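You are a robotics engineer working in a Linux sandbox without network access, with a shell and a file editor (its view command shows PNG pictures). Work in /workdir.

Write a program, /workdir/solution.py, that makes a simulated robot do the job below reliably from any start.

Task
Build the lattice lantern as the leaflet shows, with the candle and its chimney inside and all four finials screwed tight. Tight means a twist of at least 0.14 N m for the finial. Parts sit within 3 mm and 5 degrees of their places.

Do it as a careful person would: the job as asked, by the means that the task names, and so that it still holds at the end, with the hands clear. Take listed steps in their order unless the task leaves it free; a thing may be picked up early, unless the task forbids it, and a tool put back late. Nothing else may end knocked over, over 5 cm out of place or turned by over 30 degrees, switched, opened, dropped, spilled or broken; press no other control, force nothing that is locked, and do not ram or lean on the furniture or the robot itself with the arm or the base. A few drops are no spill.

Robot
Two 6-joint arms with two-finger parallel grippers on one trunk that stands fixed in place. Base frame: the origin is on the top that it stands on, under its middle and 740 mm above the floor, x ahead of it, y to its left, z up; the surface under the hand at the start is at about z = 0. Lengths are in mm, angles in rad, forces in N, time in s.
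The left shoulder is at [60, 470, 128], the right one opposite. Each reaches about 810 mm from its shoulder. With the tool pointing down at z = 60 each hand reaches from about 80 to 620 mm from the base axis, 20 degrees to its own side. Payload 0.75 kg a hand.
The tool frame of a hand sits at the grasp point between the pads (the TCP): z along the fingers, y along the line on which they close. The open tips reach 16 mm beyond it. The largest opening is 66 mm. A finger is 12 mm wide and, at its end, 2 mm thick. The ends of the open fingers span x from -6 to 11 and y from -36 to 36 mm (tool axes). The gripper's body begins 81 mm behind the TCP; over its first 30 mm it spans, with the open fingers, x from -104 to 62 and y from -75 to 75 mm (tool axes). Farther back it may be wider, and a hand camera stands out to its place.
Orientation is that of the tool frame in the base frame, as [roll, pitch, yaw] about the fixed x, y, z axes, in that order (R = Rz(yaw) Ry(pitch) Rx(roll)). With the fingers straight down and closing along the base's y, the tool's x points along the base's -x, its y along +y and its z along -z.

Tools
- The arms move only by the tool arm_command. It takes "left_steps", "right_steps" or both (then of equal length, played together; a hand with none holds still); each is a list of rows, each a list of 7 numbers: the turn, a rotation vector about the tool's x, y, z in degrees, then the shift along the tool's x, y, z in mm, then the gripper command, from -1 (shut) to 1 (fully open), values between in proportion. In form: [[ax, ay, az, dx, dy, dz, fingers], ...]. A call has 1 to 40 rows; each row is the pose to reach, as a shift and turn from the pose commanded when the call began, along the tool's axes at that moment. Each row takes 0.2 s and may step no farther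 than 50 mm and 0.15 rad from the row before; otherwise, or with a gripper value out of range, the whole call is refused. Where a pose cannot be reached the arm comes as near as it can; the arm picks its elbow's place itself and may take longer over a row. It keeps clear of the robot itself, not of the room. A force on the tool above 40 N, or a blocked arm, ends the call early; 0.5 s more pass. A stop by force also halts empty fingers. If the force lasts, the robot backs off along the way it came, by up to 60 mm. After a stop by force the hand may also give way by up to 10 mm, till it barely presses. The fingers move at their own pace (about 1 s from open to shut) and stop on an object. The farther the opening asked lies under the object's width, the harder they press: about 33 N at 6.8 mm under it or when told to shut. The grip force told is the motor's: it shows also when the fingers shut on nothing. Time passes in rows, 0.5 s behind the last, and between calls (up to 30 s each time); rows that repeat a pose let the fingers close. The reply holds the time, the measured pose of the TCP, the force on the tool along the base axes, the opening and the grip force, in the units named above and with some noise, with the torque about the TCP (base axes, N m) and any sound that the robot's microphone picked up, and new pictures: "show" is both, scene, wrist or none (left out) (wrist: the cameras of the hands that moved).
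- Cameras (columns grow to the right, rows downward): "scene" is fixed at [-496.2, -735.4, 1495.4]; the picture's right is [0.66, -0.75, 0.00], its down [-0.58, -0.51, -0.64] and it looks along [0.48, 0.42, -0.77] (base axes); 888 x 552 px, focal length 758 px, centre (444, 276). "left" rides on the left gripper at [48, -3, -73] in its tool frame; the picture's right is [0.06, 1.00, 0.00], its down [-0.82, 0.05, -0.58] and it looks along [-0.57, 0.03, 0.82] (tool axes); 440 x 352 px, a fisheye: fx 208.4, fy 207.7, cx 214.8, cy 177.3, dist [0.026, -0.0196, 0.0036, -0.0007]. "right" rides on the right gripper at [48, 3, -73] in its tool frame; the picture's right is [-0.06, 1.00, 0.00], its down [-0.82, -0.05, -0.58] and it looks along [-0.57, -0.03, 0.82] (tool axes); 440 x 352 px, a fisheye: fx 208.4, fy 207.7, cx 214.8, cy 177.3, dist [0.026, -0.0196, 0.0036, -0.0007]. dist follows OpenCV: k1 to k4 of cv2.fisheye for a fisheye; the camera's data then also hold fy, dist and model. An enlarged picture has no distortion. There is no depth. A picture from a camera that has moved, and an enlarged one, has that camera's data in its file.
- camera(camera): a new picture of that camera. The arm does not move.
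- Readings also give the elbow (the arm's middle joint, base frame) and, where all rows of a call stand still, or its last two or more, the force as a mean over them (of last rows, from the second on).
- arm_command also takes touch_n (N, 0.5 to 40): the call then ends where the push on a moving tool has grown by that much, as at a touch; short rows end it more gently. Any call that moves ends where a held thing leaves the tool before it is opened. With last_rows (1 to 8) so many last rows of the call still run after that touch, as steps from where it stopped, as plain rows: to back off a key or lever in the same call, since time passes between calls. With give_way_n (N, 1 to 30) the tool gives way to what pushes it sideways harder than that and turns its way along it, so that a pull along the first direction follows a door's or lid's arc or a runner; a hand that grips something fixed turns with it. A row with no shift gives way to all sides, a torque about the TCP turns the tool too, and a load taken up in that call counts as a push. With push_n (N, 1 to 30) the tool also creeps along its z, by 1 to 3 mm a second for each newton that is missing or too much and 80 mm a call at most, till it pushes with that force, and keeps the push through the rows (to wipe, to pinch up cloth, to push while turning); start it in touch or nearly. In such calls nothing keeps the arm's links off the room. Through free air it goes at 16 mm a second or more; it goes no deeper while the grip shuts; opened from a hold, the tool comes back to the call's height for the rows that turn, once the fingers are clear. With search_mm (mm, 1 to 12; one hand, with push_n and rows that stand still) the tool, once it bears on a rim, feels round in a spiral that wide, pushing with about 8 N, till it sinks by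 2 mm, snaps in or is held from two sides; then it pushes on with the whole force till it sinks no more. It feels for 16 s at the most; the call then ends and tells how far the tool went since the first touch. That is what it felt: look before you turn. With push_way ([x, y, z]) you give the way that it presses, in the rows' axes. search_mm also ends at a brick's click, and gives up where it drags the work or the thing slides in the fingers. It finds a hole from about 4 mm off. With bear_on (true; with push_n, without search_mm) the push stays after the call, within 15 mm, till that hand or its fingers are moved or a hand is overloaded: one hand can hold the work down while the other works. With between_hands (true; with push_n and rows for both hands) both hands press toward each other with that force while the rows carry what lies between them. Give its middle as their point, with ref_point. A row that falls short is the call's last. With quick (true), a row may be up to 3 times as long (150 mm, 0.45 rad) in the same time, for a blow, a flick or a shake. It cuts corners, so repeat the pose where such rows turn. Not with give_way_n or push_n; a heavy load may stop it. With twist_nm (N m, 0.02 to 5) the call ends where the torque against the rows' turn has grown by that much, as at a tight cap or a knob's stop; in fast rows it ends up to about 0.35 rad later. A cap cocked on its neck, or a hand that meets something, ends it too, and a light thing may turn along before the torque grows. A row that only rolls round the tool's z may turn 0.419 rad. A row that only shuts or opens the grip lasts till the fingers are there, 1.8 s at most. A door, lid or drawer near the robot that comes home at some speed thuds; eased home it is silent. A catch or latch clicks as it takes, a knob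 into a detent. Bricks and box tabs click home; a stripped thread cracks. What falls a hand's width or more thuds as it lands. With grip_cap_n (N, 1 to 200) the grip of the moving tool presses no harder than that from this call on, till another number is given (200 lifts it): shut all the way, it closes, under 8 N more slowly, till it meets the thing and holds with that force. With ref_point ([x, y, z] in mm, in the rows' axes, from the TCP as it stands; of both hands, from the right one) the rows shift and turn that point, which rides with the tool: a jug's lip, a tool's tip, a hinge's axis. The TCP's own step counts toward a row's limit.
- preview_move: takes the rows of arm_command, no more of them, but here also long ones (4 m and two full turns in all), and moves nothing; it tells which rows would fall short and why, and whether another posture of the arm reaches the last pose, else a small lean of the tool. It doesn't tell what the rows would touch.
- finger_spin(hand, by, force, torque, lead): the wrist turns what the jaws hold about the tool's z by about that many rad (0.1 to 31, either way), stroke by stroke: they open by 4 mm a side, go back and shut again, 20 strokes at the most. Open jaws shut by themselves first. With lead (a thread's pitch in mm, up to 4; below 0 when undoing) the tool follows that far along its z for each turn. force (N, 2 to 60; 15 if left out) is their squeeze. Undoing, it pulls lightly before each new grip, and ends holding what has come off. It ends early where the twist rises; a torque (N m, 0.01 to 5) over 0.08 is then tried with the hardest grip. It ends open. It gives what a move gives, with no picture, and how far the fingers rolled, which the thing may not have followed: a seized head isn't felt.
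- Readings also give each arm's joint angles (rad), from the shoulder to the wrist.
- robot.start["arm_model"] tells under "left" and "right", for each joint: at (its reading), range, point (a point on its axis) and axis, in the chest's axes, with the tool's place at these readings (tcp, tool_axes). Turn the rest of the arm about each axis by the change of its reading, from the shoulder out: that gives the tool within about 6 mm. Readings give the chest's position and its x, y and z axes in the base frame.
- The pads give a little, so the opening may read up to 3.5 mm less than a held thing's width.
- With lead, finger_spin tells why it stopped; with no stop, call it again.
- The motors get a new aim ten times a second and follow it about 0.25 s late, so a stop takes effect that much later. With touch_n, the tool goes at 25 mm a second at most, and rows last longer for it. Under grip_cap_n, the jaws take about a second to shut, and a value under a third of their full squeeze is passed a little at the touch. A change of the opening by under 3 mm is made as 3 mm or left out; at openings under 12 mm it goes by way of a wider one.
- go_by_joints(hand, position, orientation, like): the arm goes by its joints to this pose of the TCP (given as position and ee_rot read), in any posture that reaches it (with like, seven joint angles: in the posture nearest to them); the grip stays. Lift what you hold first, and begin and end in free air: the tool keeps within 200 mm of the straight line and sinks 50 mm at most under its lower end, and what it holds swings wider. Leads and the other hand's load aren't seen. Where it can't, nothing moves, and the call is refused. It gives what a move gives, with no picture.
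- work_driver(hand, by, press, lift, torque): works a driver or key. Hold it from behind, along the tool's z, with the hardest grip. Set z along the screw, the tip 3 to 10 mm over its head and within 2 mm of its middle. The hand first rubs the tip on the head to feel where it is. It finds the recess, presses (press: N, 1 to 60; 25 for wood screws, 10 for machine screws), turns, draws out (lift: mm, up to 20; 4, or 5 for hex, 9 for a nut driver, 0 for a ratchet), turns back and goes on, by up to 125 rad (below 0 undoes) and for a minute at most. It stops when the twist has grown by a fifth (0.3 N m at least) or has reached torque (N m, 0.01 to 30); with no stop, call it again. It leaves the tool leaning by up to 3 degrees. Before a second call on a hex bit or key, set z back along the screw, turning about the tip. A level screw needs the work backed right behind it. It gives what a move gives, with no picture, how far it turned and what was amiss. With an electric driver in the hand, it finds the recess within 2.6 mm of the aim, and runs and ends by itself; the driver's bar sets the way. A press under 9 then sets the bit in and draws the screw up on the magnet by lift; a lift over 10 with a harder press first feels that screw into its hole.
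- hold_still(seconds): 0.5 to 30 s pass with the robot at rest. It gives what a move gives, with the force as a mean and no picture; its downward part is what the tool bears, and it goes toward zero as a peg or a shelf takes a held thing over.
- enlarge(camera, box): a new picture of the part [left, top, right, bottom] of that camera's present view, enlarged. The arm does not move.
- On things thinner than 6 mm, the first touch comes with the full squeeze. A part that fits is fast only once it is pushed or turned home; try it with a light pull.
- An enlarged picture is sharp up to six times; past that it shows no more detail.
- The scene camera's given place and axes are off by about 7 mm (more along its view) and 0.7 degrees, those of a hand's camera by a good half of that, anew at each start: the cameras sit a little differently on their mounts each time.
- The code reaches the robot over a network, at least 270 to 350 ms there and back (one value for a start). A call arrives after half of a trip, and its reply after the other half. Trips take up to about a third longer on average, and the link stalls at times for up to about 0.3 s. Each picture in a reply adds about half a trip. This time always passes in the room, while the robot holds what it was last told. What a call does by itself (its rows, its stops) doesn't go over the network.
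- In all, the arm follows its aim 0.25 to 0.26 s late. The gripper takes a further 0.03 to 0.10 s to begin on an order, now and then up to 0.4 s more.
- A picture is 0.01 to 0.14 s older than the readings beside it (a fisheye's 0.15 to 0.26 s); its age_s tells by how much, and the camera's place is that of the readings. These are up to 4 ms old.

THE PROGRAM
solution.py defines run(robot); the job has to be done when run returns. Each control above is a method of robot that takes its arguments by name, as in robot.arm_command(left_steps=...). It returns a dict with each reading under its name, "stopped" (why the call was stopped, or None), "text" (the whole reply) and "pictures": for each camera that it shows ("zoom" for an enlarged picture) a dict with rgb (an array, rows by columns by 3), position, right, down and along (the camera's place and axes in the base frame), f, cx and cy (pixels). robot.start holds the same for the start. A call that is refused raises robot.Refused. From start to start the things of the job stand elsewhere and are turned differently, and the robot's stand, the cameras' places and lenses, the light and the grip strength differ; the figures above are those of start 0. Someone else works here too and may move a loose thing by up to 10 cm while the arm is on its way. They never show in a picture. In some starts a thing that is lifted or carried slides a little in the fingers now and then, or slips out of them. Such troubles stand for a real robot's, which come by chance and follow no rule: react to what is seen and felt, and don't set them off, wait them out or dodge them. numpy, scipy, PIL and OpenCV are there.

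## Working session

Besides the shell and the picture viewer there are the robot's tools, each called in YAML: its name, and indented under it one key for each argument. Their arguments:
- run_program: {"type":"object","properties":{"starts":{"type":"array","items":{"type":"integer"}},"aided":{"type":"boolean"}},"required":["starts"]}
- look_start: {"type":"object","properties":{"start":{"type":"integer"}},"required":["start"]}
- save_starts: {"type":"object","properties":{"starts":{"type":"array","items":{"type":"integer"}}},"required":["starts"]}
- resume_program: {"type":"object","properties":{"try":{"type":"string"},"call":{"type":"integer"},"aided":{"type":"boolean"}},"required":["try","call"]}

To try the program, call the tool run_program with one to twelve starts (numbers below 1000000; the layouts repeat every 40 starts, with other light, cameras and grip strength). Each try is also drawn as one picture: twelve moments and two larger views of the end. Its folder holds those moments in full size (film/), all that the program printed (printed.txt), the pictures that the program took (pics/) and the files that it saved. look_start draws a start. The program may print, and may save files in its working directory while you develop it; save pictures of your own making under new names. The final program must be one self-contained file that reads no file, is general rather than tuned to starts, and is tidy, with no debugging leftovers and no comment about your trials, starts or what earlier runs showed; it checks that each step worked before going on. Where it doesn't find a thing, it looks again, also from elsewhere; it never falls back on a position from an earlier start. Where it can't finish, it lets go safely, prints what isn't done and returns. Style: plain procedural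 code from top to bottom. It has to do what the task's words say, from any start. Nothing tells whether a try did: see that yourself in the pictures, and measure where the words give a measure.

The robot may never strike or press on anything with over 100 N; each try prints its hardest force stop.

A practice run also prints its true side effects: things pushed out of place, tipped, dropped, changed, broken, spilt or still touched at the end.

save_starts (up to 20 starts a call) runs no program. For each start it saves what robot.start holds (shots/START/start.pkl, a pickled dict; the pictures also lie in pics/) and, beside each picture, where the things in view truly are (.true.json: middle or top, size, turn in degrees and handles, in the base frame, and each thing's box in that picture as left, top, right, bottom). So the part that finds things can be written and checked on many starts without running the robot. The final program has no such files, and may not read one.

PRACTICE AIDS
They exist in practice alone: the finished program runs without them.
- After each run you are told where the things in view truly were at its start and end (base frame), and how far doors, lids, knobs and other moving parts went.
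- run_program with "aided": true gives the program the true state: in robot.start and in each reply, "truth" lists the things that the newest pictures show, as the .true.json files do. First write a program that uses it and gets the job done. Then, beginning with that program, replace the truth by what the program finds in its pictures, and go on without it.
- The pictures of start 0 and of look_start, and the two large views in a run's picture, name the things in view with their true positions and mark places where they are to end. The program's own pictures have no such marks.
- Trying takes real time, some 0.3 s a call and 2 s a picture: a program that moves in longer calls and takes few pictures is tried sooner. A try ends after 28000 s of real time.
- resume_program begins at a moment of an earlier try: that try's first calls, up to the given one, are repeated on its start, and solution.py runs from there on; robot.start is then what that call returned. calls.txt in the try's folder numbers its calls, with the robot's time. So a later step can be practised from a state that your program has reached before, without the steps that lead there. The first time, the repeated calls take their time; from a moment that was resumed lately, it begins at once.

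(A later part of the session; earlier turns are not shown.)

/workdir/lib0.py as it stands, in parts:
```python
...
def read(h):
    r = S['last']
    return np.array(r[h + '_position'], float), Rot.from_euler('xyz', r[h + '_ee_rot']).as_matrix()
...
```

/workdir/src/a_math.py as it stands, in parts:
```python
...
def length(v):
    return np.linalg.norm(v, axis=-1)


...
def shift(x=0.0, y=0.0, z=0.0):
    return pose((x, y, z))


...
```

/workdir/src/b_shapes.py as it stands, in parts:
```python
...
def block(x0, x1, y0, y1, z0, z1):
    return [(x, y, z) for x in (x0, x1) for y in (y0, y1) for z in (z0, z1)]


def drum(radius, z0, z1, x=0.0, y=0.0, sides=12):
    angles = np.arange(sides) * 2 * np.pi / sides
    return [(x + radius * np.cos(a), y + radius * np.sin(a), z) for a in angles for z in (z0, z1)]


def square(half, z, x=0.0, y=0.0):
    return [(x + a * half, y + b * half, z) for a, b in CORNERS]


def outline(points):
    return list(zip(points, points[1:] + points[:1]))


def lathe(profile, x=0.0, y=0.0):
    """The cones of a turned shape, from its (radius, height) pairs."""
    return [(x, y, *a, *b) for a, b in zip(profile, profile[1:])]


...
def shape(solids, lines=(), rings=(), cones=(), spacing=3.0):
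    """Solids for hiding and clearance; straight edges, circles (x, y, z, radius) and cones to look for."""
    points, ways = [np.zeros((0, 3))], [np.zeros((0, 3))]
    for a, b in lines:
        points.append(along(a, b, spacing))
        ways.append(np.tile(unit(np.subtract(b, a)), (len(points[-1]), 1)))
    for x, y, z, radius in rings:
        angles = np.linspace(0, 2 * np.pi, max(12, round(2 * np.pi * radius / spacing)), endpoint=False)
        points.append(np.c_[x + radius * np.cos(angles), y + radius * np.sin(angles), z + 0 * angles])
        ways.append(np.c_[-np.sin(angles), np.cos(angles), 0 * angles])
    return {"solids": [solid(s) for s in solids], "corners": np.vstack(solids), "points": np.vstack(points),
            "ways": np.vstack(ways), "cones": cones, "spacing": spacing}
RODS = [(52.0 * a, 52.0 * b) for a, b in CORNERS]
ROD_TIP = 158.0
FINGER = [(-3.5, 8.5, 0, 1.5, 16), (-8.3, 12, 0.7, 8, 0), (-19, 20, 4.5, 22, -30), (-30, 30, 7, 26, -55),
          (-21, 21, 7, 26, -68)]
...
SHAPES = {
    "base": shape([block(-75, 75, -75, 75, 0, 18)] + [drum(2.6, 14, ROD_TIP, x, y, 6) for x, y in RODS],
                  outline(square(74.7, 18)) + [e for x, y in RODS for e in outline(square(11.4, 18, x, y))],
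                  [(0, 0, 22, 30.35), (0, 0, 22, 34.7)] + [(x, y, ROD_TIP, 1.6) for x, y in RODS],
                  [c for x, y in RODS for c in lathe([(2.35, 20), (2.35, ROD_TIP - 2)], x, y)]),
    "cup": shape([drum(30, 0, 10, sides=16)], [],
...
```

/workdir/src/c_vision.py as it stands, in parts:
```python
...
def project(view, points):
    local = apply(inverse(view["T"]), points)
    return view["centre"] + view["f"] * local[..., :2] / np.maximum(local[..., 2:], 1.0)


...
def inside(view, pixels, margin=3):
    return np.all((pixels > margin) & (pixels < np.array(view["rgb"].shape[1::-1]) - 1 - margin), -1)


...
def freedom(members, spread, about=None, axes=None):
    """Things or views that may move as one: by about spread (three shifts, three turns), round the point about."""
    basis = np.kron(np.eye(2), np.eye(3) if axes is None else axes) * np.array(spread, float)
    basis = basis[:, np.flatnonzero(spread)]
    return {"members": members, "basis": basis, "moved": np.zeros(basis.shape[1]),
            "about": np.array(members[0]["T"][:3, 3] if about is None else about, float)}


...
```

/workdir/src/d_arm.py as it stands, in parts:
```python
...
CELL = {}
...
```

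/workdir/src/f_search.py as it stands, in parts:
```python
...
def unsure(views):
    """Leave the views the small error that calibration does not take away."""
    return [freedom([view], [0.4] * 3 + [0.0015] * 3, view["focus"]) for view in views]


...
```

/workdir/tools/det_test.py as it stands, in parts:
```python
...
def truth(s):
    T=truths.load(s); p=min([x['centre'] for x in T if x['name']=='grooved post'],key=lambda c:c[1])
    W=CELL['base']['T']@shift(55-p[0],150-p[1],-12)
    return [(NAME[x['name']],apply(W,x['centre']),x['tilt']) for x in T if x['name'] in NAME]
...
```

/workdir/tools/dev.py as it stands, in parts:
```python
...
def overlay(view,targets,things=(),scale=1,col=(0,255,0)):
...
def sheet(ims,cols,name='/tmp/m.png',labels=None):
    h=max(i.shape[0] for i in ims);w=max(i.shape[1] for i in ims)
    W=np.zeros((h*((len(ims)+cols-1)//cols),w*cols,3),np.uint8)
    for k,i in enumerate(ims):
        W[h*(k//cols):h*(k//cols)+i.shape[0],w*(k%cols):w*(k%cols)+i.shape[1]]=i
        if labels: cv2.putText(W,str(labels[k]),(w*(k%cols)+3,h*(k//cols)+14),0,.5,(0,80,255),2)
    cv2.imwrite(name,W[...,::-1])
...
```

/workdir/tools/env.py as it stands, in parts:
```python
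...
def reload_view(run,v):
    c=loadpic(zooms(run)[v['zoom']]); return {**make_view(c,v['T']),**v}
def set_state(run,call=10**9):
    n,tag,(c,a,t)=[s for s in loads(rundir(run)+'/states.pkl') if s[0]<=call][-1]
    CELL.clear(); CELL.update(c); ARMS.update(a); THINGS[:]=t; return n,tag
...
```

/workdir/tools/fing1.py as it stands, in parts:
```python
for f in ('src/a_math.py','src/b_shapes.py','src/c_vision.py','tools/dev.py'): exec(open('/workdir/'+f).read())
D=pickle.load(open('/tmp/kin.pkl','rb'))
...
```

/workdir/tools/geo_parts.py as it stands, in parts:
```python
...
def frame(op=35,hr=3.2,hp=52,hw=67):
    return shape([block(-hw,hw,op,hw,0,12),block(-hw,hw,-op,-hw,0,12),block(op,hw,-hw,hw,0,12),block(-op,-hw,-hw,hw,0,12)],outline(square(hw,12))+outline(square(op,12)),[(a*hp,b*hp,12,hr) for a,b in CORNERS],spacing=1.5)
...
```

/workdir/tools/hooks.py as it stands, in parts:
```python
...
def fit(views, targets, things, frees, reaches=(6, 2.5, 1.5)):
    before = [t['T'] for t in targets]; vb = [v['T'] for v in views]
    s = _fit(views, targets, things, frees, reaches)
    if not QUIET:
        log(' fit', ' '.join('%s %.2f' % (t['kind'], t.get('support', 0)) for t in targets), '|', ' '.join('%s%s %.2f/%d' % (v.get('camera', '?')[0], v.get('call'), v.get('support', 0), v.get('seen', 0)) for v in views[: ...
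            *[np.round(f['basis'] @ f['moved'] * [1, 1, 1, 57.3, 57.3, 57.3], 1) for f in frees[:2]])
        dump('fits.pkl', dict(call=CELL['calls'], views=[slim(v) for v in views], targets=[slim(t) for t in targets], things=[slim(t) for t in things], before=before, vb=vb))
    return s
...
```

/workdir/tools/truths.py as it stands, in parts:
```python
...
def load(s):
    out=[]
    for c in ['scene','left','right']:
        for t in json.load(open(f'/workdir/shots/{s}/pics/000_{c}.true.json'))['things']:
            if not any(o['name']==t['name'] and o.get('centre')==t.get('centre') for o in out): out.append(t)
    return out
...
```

```bash
cd /workdir && cat tools/build.sh tools/hooks.py tools/env.py tools/det_test.py tools/mont.py tools/truths.py; cat /tmp/main.py; ls runs; ls runs/012_start3
```

```text
#!/bin/bash
# tools/build.sh main.py  -> dev solution.py
cd /workdir; cat src/[a-y]_*.py tools/hooks.py "$@" > solution.py; python3 -m py_compile solution.py
# ---- development hooks (never in the final program)
import pickle, time, traceback, os
np.set_printoptions(suppress=True, linewidth=220, precision=2)
def log(*a):
    with open('dev.txt', 'a') as f: print(CELL.get('calls'), *a, file=f)
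def dump(name, obj):
    with open(name, 'ab') as f: pickle.dump(obj, f)
def state(): return ({k: v for k, v in CELL.items() if k != 'robot'} | {'lenses': {c: dict(l, rgb=np.broadcast_to(np.uint8(0), l['rgb'].shape[:2] + (0,))) for c, l in CELL['lenses'].items()}}, ARMS, THINGS)
def checkpoint(tag):
    log('CHECKPOINT', tag, 'cpu', round(time.process_time())); dump('states.pkl', (CELL['calls'], tag, state()))
def restore(robot, blob):
    c, a, t = pickle.loads(blob); CELL.update(c, robot=robot); ARMS.update(a); THINGS[:] = t
def slim(v): return {k: x for k, x in v.items() if k not in ('rgb', 'dx', 'dy', 'own', 'maps')}
_snap = snap; ZOOMS = []
def snap(camera, points):
    vs = _snap(camera, points)
    for v in vs: v['call'] = CELL['calls']; ZOOMS.append(0); v['zoom'] = len(ZOOMS) - 1; dump('views.pkl', slim(v))
    return vs
_fit = fit
QUIET = []
def fit(views, targets, things, frees, reaches=(6, 2.5, 1.5)):
    before = [t['T'] for t in targets]; vb = [v['T'] for v in views]
    s = _fit(views, targets, things, frees, reaches)
    if not QUIET:
        log(' fit', ' '.join('%s %.2f' % (t['kind'], t.get('support', 0)) for t in targets), '|', ' '.join('%s%s %.2f/%d' % (v.get('camera', '?')[0], v.get('call'), v.get('support', 0), v.get('seen', 0)) for v in views[:4]), '|',
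            *[np.round(f['basis'] @ f['moved'] * [1, 1, 1, 57.3, 57.3, 57.3], 1) for f in frees[:2]])
        dump('fits.pkl', dict(call=CELL['calls'], views=[slim(v) for v in views], targets=[slim(t) for t in targets], things=[slim(t) for t in things], before=before, vb=vb))
    return s
_take = take_readings
def take_readings(reply):
    r = _take(reply); CELL['reply'] = {k: v for k, v in reply.items() if k not in ('pictures', 'arm_model')}
    dump('reads.pkl', dict(CELL['reply'], call=CELL['calls']))
    if reply['stopped']: log('STOPPED', reply['stopped'])
    return r
_adjust = adjust
def adjust(s):
    m = _adjust(s); CELL['misfits'] = (len(m),len(s)); return m
import os,glob
os.environ['OMP_NUM_THREADS']='1'
exec(compile(''.join(open(f).read() for f in sorted(glob.glob('/workdir/src/[a-y]_*.py'))),'/workdir/solution.py','exec'))
exec(open('/workdir/tools/dev.py').read())
def loads(f):
    out=[]
    with open(f,'rb') as h:
        while True:
            try: out.append(pickle.load(h))
            except EOFError: return out
def rundir(run): return sorted(glob.glob(f'/workdir/runs/{run}'))[-1]
def reload_view(run,v):
    c=loadpic(zooms(run)[v['zoom']]); return {**make_view(c,v['T']),**v}
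def set_state(run,call=10**9):
    n,tag,(c,a,t)=[s for s in loads(rundir(run)+'/states.pkl') if s[0]<=call][-1]
    CELL.clear(); CELL.update(c); ARMS.update(a); THINGS[:]=t; return n,tag
class Fake:
    """ideal arms, no pictures"""
    Refused=ValueError
    def __init__(s,start): s.start=start; s.r=dict(start); s.T={h:pose(start[h+'_position'],Rotation.from_euler('xyz',start[h+'_ee_rot']).as_matrix()) for h in HANDS}; s.rows=0; s.n=0
    def out(s):
        for h in HANDS: s.r[h+'_position']=s.T[h][:3,3]; s.r[h+'_ee_rot']=Rotation.from_matrix(s.T[h][:3,:3]).as_euler('xyz')
        s.n+=1; return s.r
    def go_by_joints(s,hand,position,orientation): s.T[hand]=pose(position,Rotation.from_euler('xyz',orientation).as_matrix()); return s.out()
    def arm_command(s,**k):
        for h in HANDS:
            if h+'_steps' in k:
                P=[np.eye(4)]+[nudged(np.eye(4),np.r_[r[3:6],np.radians(r[:3])]) for r in k[h+'_steps']]
                for a,b in zip(P,P[1:]): d=difference(a,b); assert length(d[:3])<=50 and length(d[3:])<=.15,d
                s.T[h]=s.T[h]@P[-1]; s.rows+=len(P)-1; s.r[h+'_width']=33*(1+k[h+'_steps'][-1][6])
        return s.out()

def zooms(run): return sorted(glob.glob(rundir(run)+'/pics/*zoom.png'),key=lambda f:int(os.path.basename(f).split('_')[0]))
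class Replay:
    Refused=ValueError
    def __init__(s,run):
        s.start=pickle.load(open('/workdir/shots/%d/start.pkl'%int(rundir(run).split('start')[1]),'rb')); s.R=loads(rundir(run)+'/reads.pkl')[1:]; s.Z=zooms(run)
    def arm_command(s,**k): return s.R.pop(0)
    go_by_joints=arm_command
    def enlarge(s,**k): return {'pictures':{'zoom':loadpic(s.Z.pop(0))}}
exec(open('/workdir/tools/env.py').read())
import truths
NAME={'grooved post':'post','lattice panel':'panel','candle cup':'cup','pillar candle':'candle','chimney':'chimney','top frame':'frame','copper hood':'hood','finial':'finial'}
def truth(s):
    T=truths.load(s); p=min([x['centre'] for x in T if x['name']=='grooved post'],key=lambda c:c[1])
    W=CELL['base']['T']@shift(55-p[0],150-p[1],-12)
    return [(NAME[x['name']],apply(W,x['centre']),x['tilt']) for x in T if x['name'] in NAME]
if __name__=='__main__':
  for run in sys.argv[1:]:
    s=int(run.split('start')[1]); set_state(run); V=[reload_view(run,v) for v in CELL['survey']]; TR=truth(s)
    for v in V:
        v['believed']=v['T']; v.setdefault('focus',v['T'][:3,3]+v['range']*rays(v,np.array(v['rgb'].shape[1::-1])/2))
    if s==10:
        for i,u in ((-3,(288,355)),(-7,(151,403))): r=rays(V[i],u); e=V[i]['T'][:3,3]; print('leaflet',e-r*e[2]/r[2])
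    THINGS[1:]=[CELL['base']]; t=time.time(); find_board(V); print(run,'board',round(CELL['board']['support'],2),(inverse(CELL['base']['T'])@CELL['board']['T'])[:2,3])
    for kind,n in (('frame',1),('hood',1),('panel',4),('post',4),('cup',1),('candle',1),('chimney',1),('finial',4)):
        t=time.time(); F=identify(kind,n,V); txt=[]
        for f in F:
            d,tl=min((length(middle_of(f)-c),tl) for k,c,tl in TR if k==kind)
            txt.append('%d/%d/%d'%(100*f['first'],100*f['score'],100*f['support'])+('[%.1f,%d]'%(d,np.degrees(lean_of(f['T']))-tl) if d<15 else ''))
        print('  ',kind,round(time.time()-t),*txt)
        THINGS+=distinct(sorted(F,key=lambda f:-f['support']),n,15)
import sys
from PIL import Image, ImageDraw
# usage: mont.py cols scale files...
cols=int(sys.argv[1]); sc=float(sys.argv[2]); fs=sys.argv[3:]
ims=[Image.open(f).convert('RGB') for f in fs]
ims=[i.resize((int(i.width*sc),int(i.height*sc)),Image.LANCZOS) for i in ims]
w=max(i.width for i in ims);h=max(i.height for i in ims)
W=Image.new('RGB',(w*cols,h*((len(ims)+cols-1)//cols)))
for k,i in enumerate(ims):
    ImageDraw.Draw(i).text((2,2),fs[k].split('/')[-1],fill=(0,255,0))
    W.paste(i,(w*(k%cols),h*(k//cols)))
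W.save('/tmp/m.png')
import json,glob,sys
def load(s):
    out=[]
    for c in ['scene','left','right']:
        for t in json.load(open(f'/workdir/shots/{s}/pics/000_{c}.true.json'))['things']:
            if not any(o['name']==t['name'] and o.get('centre')==t.get('centre') for o in out): out.append(t)
    return out
if __name__=='__main__':
  for s in map(int,sys.argv[1:]):
    print('---',s)
    T=sorted(load(s),key=lambda t:t['name'])
    last=None
    for t in T:
        if t['name']!=last: print('\n  ' if last else '  ',t['name'],end=': ')
        last=t['name']
        print([int(x) for x in t['centre']],int(t['yaw']),t['tilt'],end=' | ')
    print()
def run(robot):
    try:
        begin(robot); find_base(); log(CELL['base']['T'][:3,3]); calibrate(); log(CELL['misfits']); log(CELL['base']['T'][:3,3], yaw_of(CELL['base']['T']))
        checkpoint('calibrated')
        CELL['survey']=[slim(v) for v in survey_views()]
        checkpoint('survey')
        print(CELL['misfits'])
    except Exception: print(traceback.format_exc()[-400:])
003_start1
004_start1
005_start1
006_start1
007_start0
007_start2
008_start2
009_start16
009_start19
010_start2
010_start3
011_start1
011_start10
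011_start15
011_start3
012_start1
012_start10
012_start15
012_start18
012_start25
012_start3
calls.txt
dev.txt
film
film.png
fits.pkl
pics
printed.txt
reads.pkl
solution.py
states.pkl
views.pkl
```

View /workdir/start0/pics/000_scene.png

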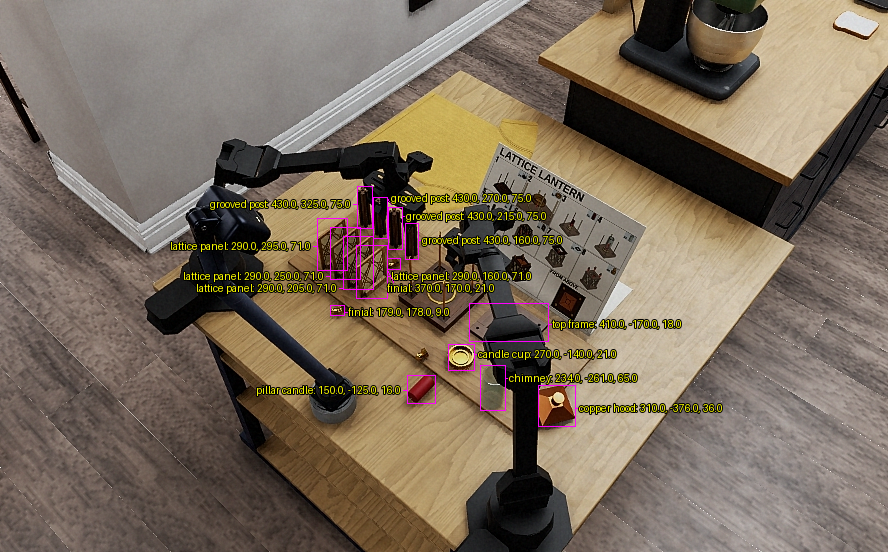

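```bash
cd /workdir && cat tools/dev.py && python3 - <<'E'
import re
p='src/b_shapes.py'; s=open(p).read()
s=s.replace('''"ways": np.vstack(ways), "cones": cones, "spacing": spacing}
RODS''','''"ways": np.vstack(ways), "cones": cones, "spacing": spacing}


RODS''')
s=s.replace("ROD_TIP = 158.0","ROD_TIP = 162.0")
s=s.replace('''    "base": shape([block(-75, 75, -75, 75, 0, 18)] + [drum(2.6, 14, ROD_TIP, x, y, 6) for x, y in RODS],
                  outline(square(74.7, 18)) + [e for x, y in RODS for e in outline(square(11.4, 18, x, y))],
                  [(0, 0, 22, 30.35), (0, 0, 22, 34.7)] + [(x, y, ROD_TIP, 1.6) for x, y in RODS],
                  [c for x, y in RODS for c in lathe([(2.35, 20), (2.35, ROD_TIP - 2)], x, y)]),''',
'''    "base": shape([block(-75, 75, -75, 75, 0, 22)] + [drum(2.6, 18, ROD_TIP, x, y, 6) for x, y in RODS],
                  outline(square(74.7, 22)) + [e for x, y in RODS for e in outline(square(11.4, 22, x, y))],
                  [(0, 0, 26, 30.35), (0, 0, 26, 34.7)] + [(x, y, ROD_TIP, 1.6) for x, y in RODS],
                  [c for x, y in RODS for c in lathe([(2.35, 24), (2.35, ROD_TIP - 2)], x, y)]),''')
open(p,'w').write(s)
E
tools/build.sh /tmp/main.py; python3 tools/truths.py 3 0 17 19 25 10
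```

```text
import sys,glob,json,pickle,time
sys.path.insert(0,'/workdir/tools')
from cam import loadpic
def overlay(view,targets,things=(),scale=1,col=(0,255,0)):
    im=cv2.resize(np.clip(view['rgb'],0,255).astype(np.uint8),None,fx=scale,fy=scale,interpolation=cv2.INTER_CUBIC)
    eye=view['T'][:3,3]
    for t in targets:
        P,_=contour(t,eye)
        if not len(P): continue
        P=P[~hidden(eye,P,list(things)+list(targets)+view['robot'])]
        P=P[apply(inverse(view['T']),P)[:,2]>10]
        for u,v in (project(view,P)+.5)*scale-.5:
            if abs(u)<5000 and abs(v)<5000: cv2.circle(im,(int(u*16),int(v*16)),10,col,-1,cv2.LINE_AA,4)
    return im
def sheet(ims,cols,name='/tmp/m.png',labels=None):
    h=max(i.shape[0] for i in ims);w=max(i.shape[1] for i in ims)
    W=np.zeros((h*((len(ims)+cols-1)//cols),w*cols,3),np.uint8)
    for k,i in enumerate(ims):
        W[h*(k//cols):h*(k//cols)+i.shape[0],w*(k%cols):w*(k%cols)+i.shape[1]]=i
        if labels: cv2.putText(W,str(labels[k]),(w*(k%cols)+3,h*(k//cols)+14),0,.5,(0,80,255),2)
    cv2.imwrite(name,W[...,::-1])
np.set_printoptions(suppress=True,linewidth=200,precision=2)
--- 3
   candle cup: [170, -141, 21] 124 0 | 
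   chimney: [241, -341, 65] 109 0 | 
   copper hood: [393, -340, 38] 112 0 | 
   finial: [136, -8, 9] -170 102 | [123, -271, 9] 176 102 | [122, -319, 9] 15 102 | 
   grooved post: [380, 325, 75] -90 0 | [380, 270, 75] -90 0 | [380, 215, 75] -90 0 | [380, 160, 75] -90 0 | 
   lattice panel: [240, 295, 71] 0 0 | [240, 250, 71] 0 0 | [240, 205, 71] 0 0 | [240, 160, 71] 0 0 | 
   pillar candle: [246, -158, 42] -104 0 | 
   top frame: [396, -176, 18] -172 0 | 
--- 0
   candle cup: [270, -140, 21] -90 0 | 
   chimney: [234, -261, 65] 144 0 | 
   copper hood: [310, -376, 36] -123 13 | 
   finial: [370, 170, 21] -135 102 | [179, 178, 9] -130 102 | [342, -263, 21] -29 102 | 
   grooved post: [430, 325, 75] -90 0 | [430, 270, 75] -90 0 | [430, 215, 75] -90 0 | [430, 160, 75] -90 0 | 
   lattice panel: [290, 295, 71] 0 0 | [290, 250, 71] 0 0 | [290, 205, 71] 0 0 | [290, 160, 71] 0 0 | 
   pillar candle: [150, -125, 16] 91 90 | 
   top frame: [410, -170, 18] -90 0 | 
--- 17
   candle cup: [141, -153, 17] 80 17 | 
   chimney: [243, -271, 65] 149 0 | 
   copper hood: [360, -359, 38] 170 0 | 
   finial: [179, 325, 21] 160 102 | [440, 167, 21] -89 102 | [167, 248, 21] 135 102 | 
   grooved post: [380, 325, 75] -90 0 | [380, 270, 75] -90 0 | [380, 215, 75] -90 0 | [380, 160, 75] -90 0 | 
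   lattice panel: [240, 295, 71] 0 0 | [240, 250, 71] 0 0 | [240, 205, 71] 0 0 | [240, 160, 71] 0 0 | 
   pillar candle: [223, -179, 42] -111 0 | 
   top frame: [360, -170, 18] -90 0 | 
--- 19
   candle cup: [208, -150, 21] -73 0 | 
   chimney: [224, -348, 65] 95 0 | 
   copper hood: [366, -356, 38] 141 0 | 
   finial: [135, 294, 15] -166 0 | [216, 49, 21] 88 102 | [435, 179, 21] -112 102 | 
   grooved post: [380, 325, 75] -90 0 | [380, 270, 75] -90 0 | [380, 215, 75] -90 0 | [380, 160, 75] -90 0 | 
   lattice panel: [240, 295, 71] 0 0 | [240, 250, 71] 0 0 | [240, 205, 71] 0 0 | [240, 160, 71] 0 0 | 
   pillar candle: [206, -8, 42] -24 0 | 
   top frame: [360, -170, 18] -90 0 | 
--- 25
   candle cup: [181, -135, 21] 3 0 | 
   chimney: [82, -261, 25] 89 90 | 
   copper hood: [409, -290, 38] -91 0 | 
   finial: [167, 95, 21] -90 102 | [215, -22, 21] -168 102 | [247, -129, 21] 139 102 | 
   grooved post: [380, 325, 75] -90 0 | [380, 270, 75] -90 0 | [380, 215, 75] -90 0 | [380, 160, 75] -90 0 | 
   lattice panel: [240, 295, 71] 0 0 | [240, 250, 71] 0 0 | [240, 205, 71] 0 0 | [240, 160, 71] 0 0 | 
   pillar candle: [114, -51, 16] 90 90 | 
   top frame: [360, -170, 18] -90 0 | 
--- 10
   candle cup: [273, -203, 21] 112 0 | 
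   chimney: [325, -285, 65] -9 0 | 
   copper hood: [230, -325, 38] -73 0 | 
   finial: [221, -68, 21] -155 102 | [184, 301, 9] 178 102 | [535, 177, 9] -106 102 | 
   grooved post: [430, 325, 75] -90 0 | [430, 270, 75] -90 0 | [430, 215, 75] -90 0 | [430, 160, 75] -90 0 | 
   lattice panel: [290, 295, 71] 0 0 | [290, 250, 71] 0 0 | [290, 205, 71] 0 0 | [290, 160, 71] 0 0 | 
   pillar candle: [147, -217, 16] -87 90 | 
   top frame: [410, -170, 18] -90 0 | 
```

run_program:
  starts: [3,17,19]

```text
start 3: the program ran to its end; ended at 160 s after 65 calls; force stops 0; side effects: none; picture: runs/013_start3/film.png
truly, at the start (base frame, mm): grooved post middle [380.0, 325.0, 75.0], turned -90.0 degrees; lattice panel middle [240.0, 295.0, 71.0], turned 0.0 degrees; grooved post middle [380.0, 270.0, 75.0], turned -90.0 degrees; lattice panel middle [240.0, 250.0, 71.0], turned 0.0 degrees; grooved post middle [380.0, 215.0, 75.0], turned -90.0 degrees; lattice panel middle [240.0, 205.0, 71.0], turned 0.0 degrees; grooved post middle [380.0, 160.0, 75.0], turned -90.0 degrees; lattice panel middle [240.0, 160.0, 71.0], turned 0.0 degrees; candle cup middle [170.0, -141.0, 21.0], turned 124.0 degrees; pillar candle middle [246.0, -158.0, 42.0], turned -104.0 degrees; chimney middle [241.0, -341.0, 65.0], turned 109.0 degrees; top frame middle [396.0, -176.0, 18.0], turned -172.0 degrees; copper hood middle [393.0, -340.0, 38.0], turned 112.0 degrees; finial middle [136.0, -8.0, 9.0], turned -170.0 degrees; finial middle [123.0, -271.0, 9.0], turned 176.0 degrees; finial middle [122.0, -319.0, 9.0], turned 15.0 degrees
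truly, at the end (base frame, mm): grooved post middle [380.0, 325.0, 75.0], turned -90.0 degrees; lattice panel middle [240.0, 295.0, 71.0], turned 0.0 degrees; grooved post middle [380.0, 270.0, 75.0], turned -90.0 degrees; lattice panel middle [240.0, 250.0, 71.0], turned 0.0 degrees; grooved post middle [380.0, 215.0, 75.0], turned -90.0 degrees; lattice panel middle [240.0, 205.0, 71.0], turned 0.0 degrees; grooved post middle [380.0, 160.0, 75.0], turned -90.0 degrees; lattice panel middle [240.0, 160.0, 71.0], turned 0.0 degrees; candle cup middle [170.0, -141.0, 21.0], turned 124.0 degrees; pillar candle middle [246.0, -158.0, 42.0], turned -104.0 degrees; chimney middle [241.0, -341.0, 65.0], turned 109.0 degrees; top frame middle [396.0, -176.0, 18.0], turned -172.0 degrees; copper hood middle [393.0, -340.0, 38.0], turned 112.0 degrees; finial middle [136.0, -8.0, 9.0], turned -170.0 degrees; finial middle [123.0, -271.0, 9.0], turned 176.0 degrees; finial middle [122.0, -319.0, 9.0], turned 15.0 degrees
(18, 18)

start 17: the program ran to its end; ended at 166 s after 66 calls; force stops 0; side effects: none; picture: runs/013_start17/film.png
truly, at the start (base frame, mm): grooved post middle [380.0, 325.0, 75.0], turned -90.0 degrees; lattice panel middle [240.0, 295.0, 71.0], turned 0.0 degrees; grooved post middle [380.0, 270.0, 75.0], turned -90.0 degrees; lattice panel middle [240.0, 250.0, 71.0], turned 0.0 degrees; grooved post middle [380.0, 215.0, 75.0], turned -90.0 degrees; lattice panel middle [240.0, 205.0, 71.0], turned 0.0 degrees; grooved post middle [380.0, 160.0, 75.0], turned -90.0 degrees; lattice panel middle [240.0, 160.0, 71.0], turned 0.0 degrees; candle cup middle [141.0, -153.0, 17.0], turned 80.0 degrees; pillar candle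 middle [223.0, -179.0, 42.0], turned -111.0 degrees; chimney middle [243.0, -271.0, 65.0], turned 149.0 degrees; top frame middle [360.0, -170.0, 18.0], turned -90.0 degrees; copper hood middle [360.0, -359.0, 38.0], turned 170.0 degrees; finial middle [179.0, 325.0, 21.0], turned 160.0 degrees; finial middle [440.0, 167.0, 21.0], turned -89.0 degrees; finial middle [167.0, 248.0, 21.0], turned 135.0 degrees
truly, at the end (base frame, mm): grooved post middle [380.0, 325.0, 75.0], turned -90.0 degrees; lattice panel middle [240.0, 295.0, 71.0], turned 0.0 degrees; grooved post middle [380.0, 270.0, 75.0], turned -90.0 degrees; lattice panel middle [240.0, 250.0, 71.0], turned 0.0 degrees; grooved post middle [380.0, 215.0, 75.0], turned -90.0 degrees; lattice panel middle [240.0, 205.0, 71.0], turned 0.0 degrees; grooved post middle [380.0, 160.0, 75.0], turned -90.0 degrees; lattice panel middle [240.0, 160.0, 71.0], turned 0.0 degrees; candle cup middle [141.0, -153.0, 17.0], turned 80.0 degrees; pillar candle middle [223.0, -179.0, 42.0], turned -111.0 degrees; chimney middle [243.0, -271.0, 65.0], turned 149.0 degrees; top frame middle [360.0, -170.0, 18.0], turned -90.0 degrees; copper hood middle [360.0, -359.0, 38.0], turned 170.0 degrees; finial middle [179.0, 325.0, 21.0], turned 160.0 degrees; finial middle [440.0, 167.0, 21.0], turned -89.0 degrees; finial middle [167.0, 248.0, 21.0], turned 135.0 degrees
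(18, 18)

start 19: the program ran to its end; ended at 157 s after 64 calls; force stops 0; side effects: none; picture: runs/013_start19/film.png
truly, at the start (base frame, mm): grooved post middle [380.0, 325.0, 75.0], turned -90.0 degrees; lattice panel middle [240.0, 295.0, 71.0], turned 0.0 degrees; grooved post middle [380.0, 270.0, 75.0], turned -90.0 degrees; lattice panel middle [240.0, 250.0, 71.0], turned 0.0 degrees; grooved post middle [380.0, 215.0, 75.0], turned -90.0 degrees; lattice panel middle [240.0, 205.0, 71.0], turned 0.0 degrees; grooved post middle [380.0, 160.0, 75.0], turned -90.0 degrees; lattice panel middle [240.0, 160.0, 71.0], turned 0.0 degrees; candle cup middle [208.0, -150.0, 21.0], turned -73.0 degrees; pillar candle middle [206.0, -8.0, 42.0], turned -24.0 degrees; chimney middle [224.0, -348.0, 65.0], turned 95.0 degrees; top frame middle [360.0, -170.0, 18.0], turned -90.0 degrees; copper hood middle [366.0, -356.0, 38.0], turned 141.0 degrees; finial middle [135.0, 294.0, 15.0], turned -166.0 degrees; finial middle [216.0, 49.0, 21.0], turned 88.0 degrees; finial middle [435.0, 179.0, 21.0], turned -112.0 degrees
truly, at the end (base frame, mm): grooved post middle [380.0, 325.0, 75.0], turned -90.0 degrees; lattice panel middle [240.0, 295.0, 71.0], turned 0.0 degrees; grooved post middle [380.0, 270.0, 75.0], turned -90.0 degrees; lattice panel middle [240.0, 250.0, 71.0], turned 0.0 degrees; grooved post middle [380.0, 215.0, 75.0], turned -90.0 degrees; lattice panel middle [240.0, 205.0, 71.0], turned 0.0 degrees; grooved post middle [380.0, 160.0, 75.0], turned -90.0 degrees; lattice panel middle [240.0, 160.0, 71.0], turned 0.0 degrees; candle cup middle [208.0, -150.0, 21.0], turned -73.0 degrees; pillar candle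 middle [206.0, -8.0, 42.0], turned -24.0 degrees; chimney middle [224.0, -348.0, 65.0], turned 95.0 degrees; top frame middle [360.0, -170.0, 18.0], turned -90.0 degrees; copper hood middle [366.0, -356.0, 38.0], turned 141.0 degrees; finial middle [135.0, 294.0, 15.0], turned -166.0 degrees; finial middle [216.0, 49.0, 21.0], turned 88.0 degrees; finial middle [435.0, 179.0, 21.0], turned -112.0 degrees
(18, 18)
```

```bash
cd /workdir && (python3 tools/det_test.py 013_start3 013_start19 > /tmp/d1.txt 2>&1 & python3 tools/det_test.py 013_start17 > /tmp/d2.txt 2>&1; wait; cat /tmp/d1.txt /tmp/d2.txt); cat > /tmp/sv.py <<'E'
exec(open('/workdir/tools/env.py').read())
run=sys.argv[1]; set_state(run); V=[reload_view(run,v) for v in CELL['survey']]
ims=[]
for v in V[8:]:
    ims.append(np.clip(v['rgb'],0,255).astype(np.uint8))
print([ (v['camera'],v['rgb'].shape[:2],round(v['f']/v['range'],2)) for v in V])
sheet(ims,4)
E
python3 /tmp/sv.py 013_start17
```

```text
013_start3 board 0.37 [-22.     0.18]
   frame 14 114/157/69[0.4,0] 73/169/69[0.6,0] 70/84/41 62/70/26
   hood 8 245/285/66[1.6,0] 60/64/21 57/220/66[1.8,0] 46/33/14
   panel 18 217/244/61[0.4,0] 154/197/47[0.3,0] 133/149/38 131/132/36 128/148/58[0.6,0] 127/139/46 126/132/35[8.2,0]
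   post 17 203/203/69[1.0,0] 203/220/68[1.0,0] 143/209/68[1.0,0] 142/194/69[1.0,0] 140/197/66[0.7,0] 139/208/51[5.2,0] 131/212/68[1.0,0]
   cup 3 242/242/67[3.1,0] 130/250/67[3.5,0] 46/53/16 38/45/14
   candle 7 137/173/76[0.9,1] 94/98/28 75/74/25 72/93/19
   chimney 10 97/125/39[1.2,1] 71/71/31 65/66/36 63/59/35
   finial 17 116/129/34 116/135/46[0.4,-1] 95/96/39 76/88/12 72/77/18 68/66/29 67/107/36
013_start19 board 0.43 [-22.2    0.16]
   frame 11 214/258/65[0.4,0] 96/81/32 96/144/40 76/86/33
   hood 6 185/213/74[2.2,0] 40/40/26 40/40/24 36/36/17
   panel 17 158/170/58[0.8,0] 151/186/60[1.4,0] 136/181/64[0.6,0] 115/124/56[0.8,0] 108/109/25 96/123/20 93/162/58[1.4,0]
   post 17 213/268/70[0.4,0] 167/220/65[0.4,0] 166/163/69[0.2,0] 121/122/30 116/126/30 115/121/30 114/119/33
   cup 2 232/256/70[3.4,0] 83/89/26 58/61/21 42/50/19
   candle 6 164/256/67[0.3,0] 84/96/40 84/105/25 76/78/36
   chimney 8 64/73/39 61/55/35 60/58/21 58/63/21
   finial 13 119/141/58[0.9,0] 105/76/29 104/120/55 102/116/26 101/109/54[1.1,0] 95/103/30 89/91/36
013_start17 board 0.31 [-21.19  -0.3 ]
   frame 13 218/234/69[0.8,0] 106/203/60[0.6,0] 71/85/33 65/86/21
   hood 8 183/233/69[0.7,0] 61/56/25 57/40/24 52/43/25
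   panel 20 178/228/61[1.4,0] 176/220/60[1.0,0] 152/179/62[1.3,0] 146/182/61[1.2,0] 146/147/40 140/148/32 140/125/42[14.7,0]
   post 21 243/273/62[1.8,0] 225/214/67[1.9,0] 205/240/62[2.1,0] 204/249/63[1.9,0] 138/241/54 134/131/22 134/278/62[1.7,0]
   cup 2 104/120/58[4.7,0] 72/75/19 36/75/19 35/114/58[4.8,0]
   candle 7 261/292/74[0.2,0] 92/93/32 90/74/34 82/82/36
   chimney 12 109/107/33 101/80/38 92/82/35 66/72/39
   finial 19 154/191/48 123/123/40 114/127/53[0.5,0] 105/118/54[6.2,1] 98/95/29 91/100/27 88/87/31
[('scene', (552, 888), np.float64(1.59)), ('scene', (552, 888), np.float64(1.69)), ('scene', (552, 888), np.float64(1.56)), ('scene', (552, 888), np.float64(1.66)), ('scene', (552, 888), np.float64(1.49)), ('scene', (552, 888), np.float64(1.58)), ('scene', (552, 888), np.float64(1.54)), ('scene', (552, 888), np.float64(1.47)), ('left', (440, 440), np.float64(0.66)), ('left', (440, 440), np.float64(0.92)), ('left', (440, 440), np.float64(0.68)), ('left', (440, 440), np.float64(0.76)), ('right', (440, 440), np.float64(0.91)), ('right', (440, 440), np.float64(1.13)), ('right', (440, 440), np.float64(0.45)), ('right', (440, 440), np.float64(0.82))]
```

View /tmp/m.png

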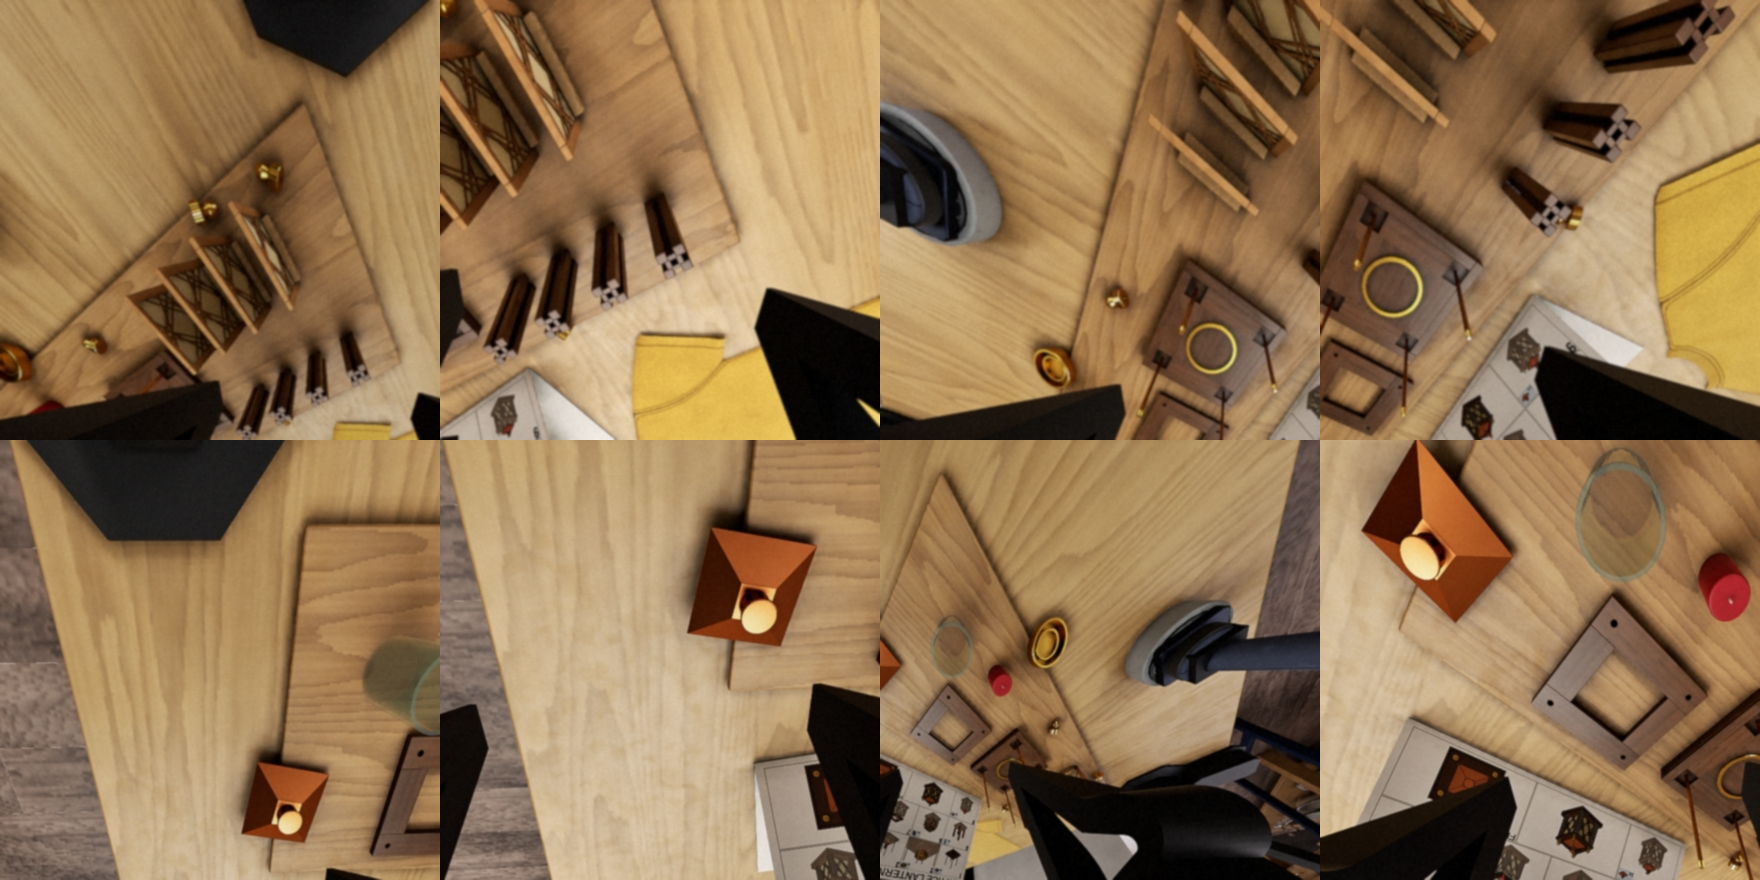

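```bash
cd /workdir
cat runs/013_start3/calls.txt | tail -5; tail -3 runs/013_start3/dev.txt; python3 - <<'E'
import json
d=json.load(open('/workdir/shots/17/pics/000_scene.true.json'))
for t in d['things']: print({k:v for k,v in t.items() if k!='box'})
print([k for k in d])
E
ls pics runs/008_start2/pics | head -60
```

```text
61 150.5 s enlarge
62 154.9 s arm_command
63 155.1 s enlarge
64 155.6 s enlarge
65 160.2 s arm_command
43 [327.4    8.92  12.  ] -0.0009215115946239563
43 CHECKPOINT calibrated cpu 6
65 CHECKPOINT survey cpu 7
{'name': 'grooved post', 'centre': [380.0, 325.0, 75.0], 'size': [22.0, 22.0, 125.0], 'yaw': -90.0, 'tilt': 0, 'foot_top_z': [12.0, 137.0]}
{'name': 'lattice panel', 'centre': [240.0, 295.0, 71.0], 'size': [91.0, 5.0, 118.0], 'yaw': 0.0, 'tilt': 0, 'foot_top_z': [12.0, 130.0]}
{'name': 'grooved post', 'centre': [380.0, 270.0, 75.0], 'size': [22.0, 22.0, 125.0], 'yaw': -90.0, 'tilt': 0, 'foot_top_z': [12.0, 137.0]}
{'name': 'lattice panel', 'centre': [240.0, 250.0, 71.0], 'size': [91.0, 5.0, 118.0], 'yaw': 0.0, 'tilt': 0, 'foot_top_z': [12.0, 130.0]}
{'name': 'grooved post', 'centre': [380.0, 215.0, 75.0], 'size': [22.0, 22.0, 125.0], 'yaw': -90.0, 'tilt': 0, 'foot_top_z': [12.0, 137.0]}
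{'name': 'lattice panel', 'centre': [240.0, 205.0, 71.0], 'size': [91.0, 5.0, 118.0], 'yaw': 0.0, 'tilt': 0, 'foot_top_z': [12.0, 130.0]}
{'name': 'grooved post', 'centre': [380.0, 160.0, 75.0], 'size': [22.0, 22.0, 125.0], 'yaw': -90.0, 'tilt': 0, 'foot_top_z': [12.0, 137.0]}
{'name': 'lattice panel', 'centre': [240.0, 160.0, 71.0], 'size': [91.0, 5.0, 118.0], 'yaw': 0.0, 'tilt': 0, 'foot_top_z': [12.0, 130.0]}
{'name': 'candle cup', 'centre': [141.0, -153.0, 17.0], 'size': [60.0, 60.0, 18.0], 'yaw': 80.0, 'tilt': 17, 'foot_top_z': [-2.0, 36.0]}
{'name': 'pillar candle', 'centre': [223.0, -179.0, 42.0], 'size': [32.0, 32.0, 60.0], 'yaw': -111.0, 'tilt': 0, 'foot_top_z': [12.0, 72.0]}
{'name': 'chimney', 'centre': [243.0, -271.0, 65.0], 'size': [52.0, 52.0, 105.0], 'yaw': 149.0, 'tilt': 0, 'foot_top_z': [12.0, 117.0]}
{'name': 'top frame', 'centre': [360.0, -170.0, 18.0], 'size': [134.0, 134.0, 12.0], 'yaw': -90.0, 'tilt': 0, 'foot_top_z': [12.0, 24.0]}
{'name': 'copper hood', 'centre': [360.0, -359.0, 38.0], 'size': [80.0, 80.0, 52.0], 'yaw': 170.0, 'tilt': 0, 'foot_top_z': [12.0, 64.0]}
{'name': 'finial', 'centre': [179.0, 325.0, 21.0], 'size': [22.0, 22.0, 30.0], 'yaw': 160.0, 'tilt': 102, 'foot_top_z': [4.0, 38.0]}
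{'name': 'finial', 'centre': [440.0, 167.0, 21.0], 'size': [22.0, 22.0, 30.0], 'yaw': -89.0, 'tilt': 102, 'foot_top_z': [4.0, 38.0]}
{'name': 'finial', 'centre': [167.0, 248.0, 21.0], 'size': [22.0, 22.0, 30.0], 'yaw': 135.0, 'tilt': 102, 'foot_top_z': [4.0, 38.0]}
['time_s', 'things']
pics:

runs/008_start2/pics:
000_left.json
000_left.png
000_right.json
000_right.png
000_scene.json
000_scene.png
```

```bash
cd /workdir && cat > /tmp/hold.py <<'E'
exec(open('/workdir/tools/env.py').read())
exec(open('/workdir/tools/det_test.py').read().split("if __name__")[0].split("\n",1)[1])
ims=[]
for run in ('013_start3','013_start19'):
    s=int(run.split('start')[1]); set_state(run); V=[reload_view(run,v) for v in CELL['survey']]; TR=truth(s)
    P=[{'kind':'panel','T':shift(c[0],c[1],12)} for k,c,t in TR if k=='panel']
    for p in P:
        fit(V,[p],P,[freedom([p],[2,2,0,0.01,0.0,.02])]+unsure(V),(4,2,1.5))
        for v in V: v['T']=v['believed']
    SHAPES['holder']=shape([block(-40,40,a*3.5,a*11.5,0,14) for a in (-1,1)],[e for a in (-1,1) for z in (0,14) for e in outline([(-40,a*3.5,z),(40,a*3.5,z),(40,a*11.5,z),(-40,a*11.5,z)])],spacing=4)
    H=[{'kind':'holder','T':p['T']} for p in P]
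    for v in V:
        for h in (H[0],H[-1]):
            u=project(v,h['T'][:3,3]); k=v['f']/length(h['T'][:3,3]-v['T'][:3,3]); r=int(60*k)
            if inside(v,u,r*.7) and len(ims)<12:
                sc=3.4/k; im=np.pad(overlay(v,[h],P+H,sc),((300,300),(300,300),(0,0))); c=((u+.5)*sc).astype(int)+300
                ims.append(im[c[1]-200:c[1]+200,c[0]-200:c[0]+200])
sheet(ims,4)
E
python3 /tmp/hold.py
```

```text
(no output)
```

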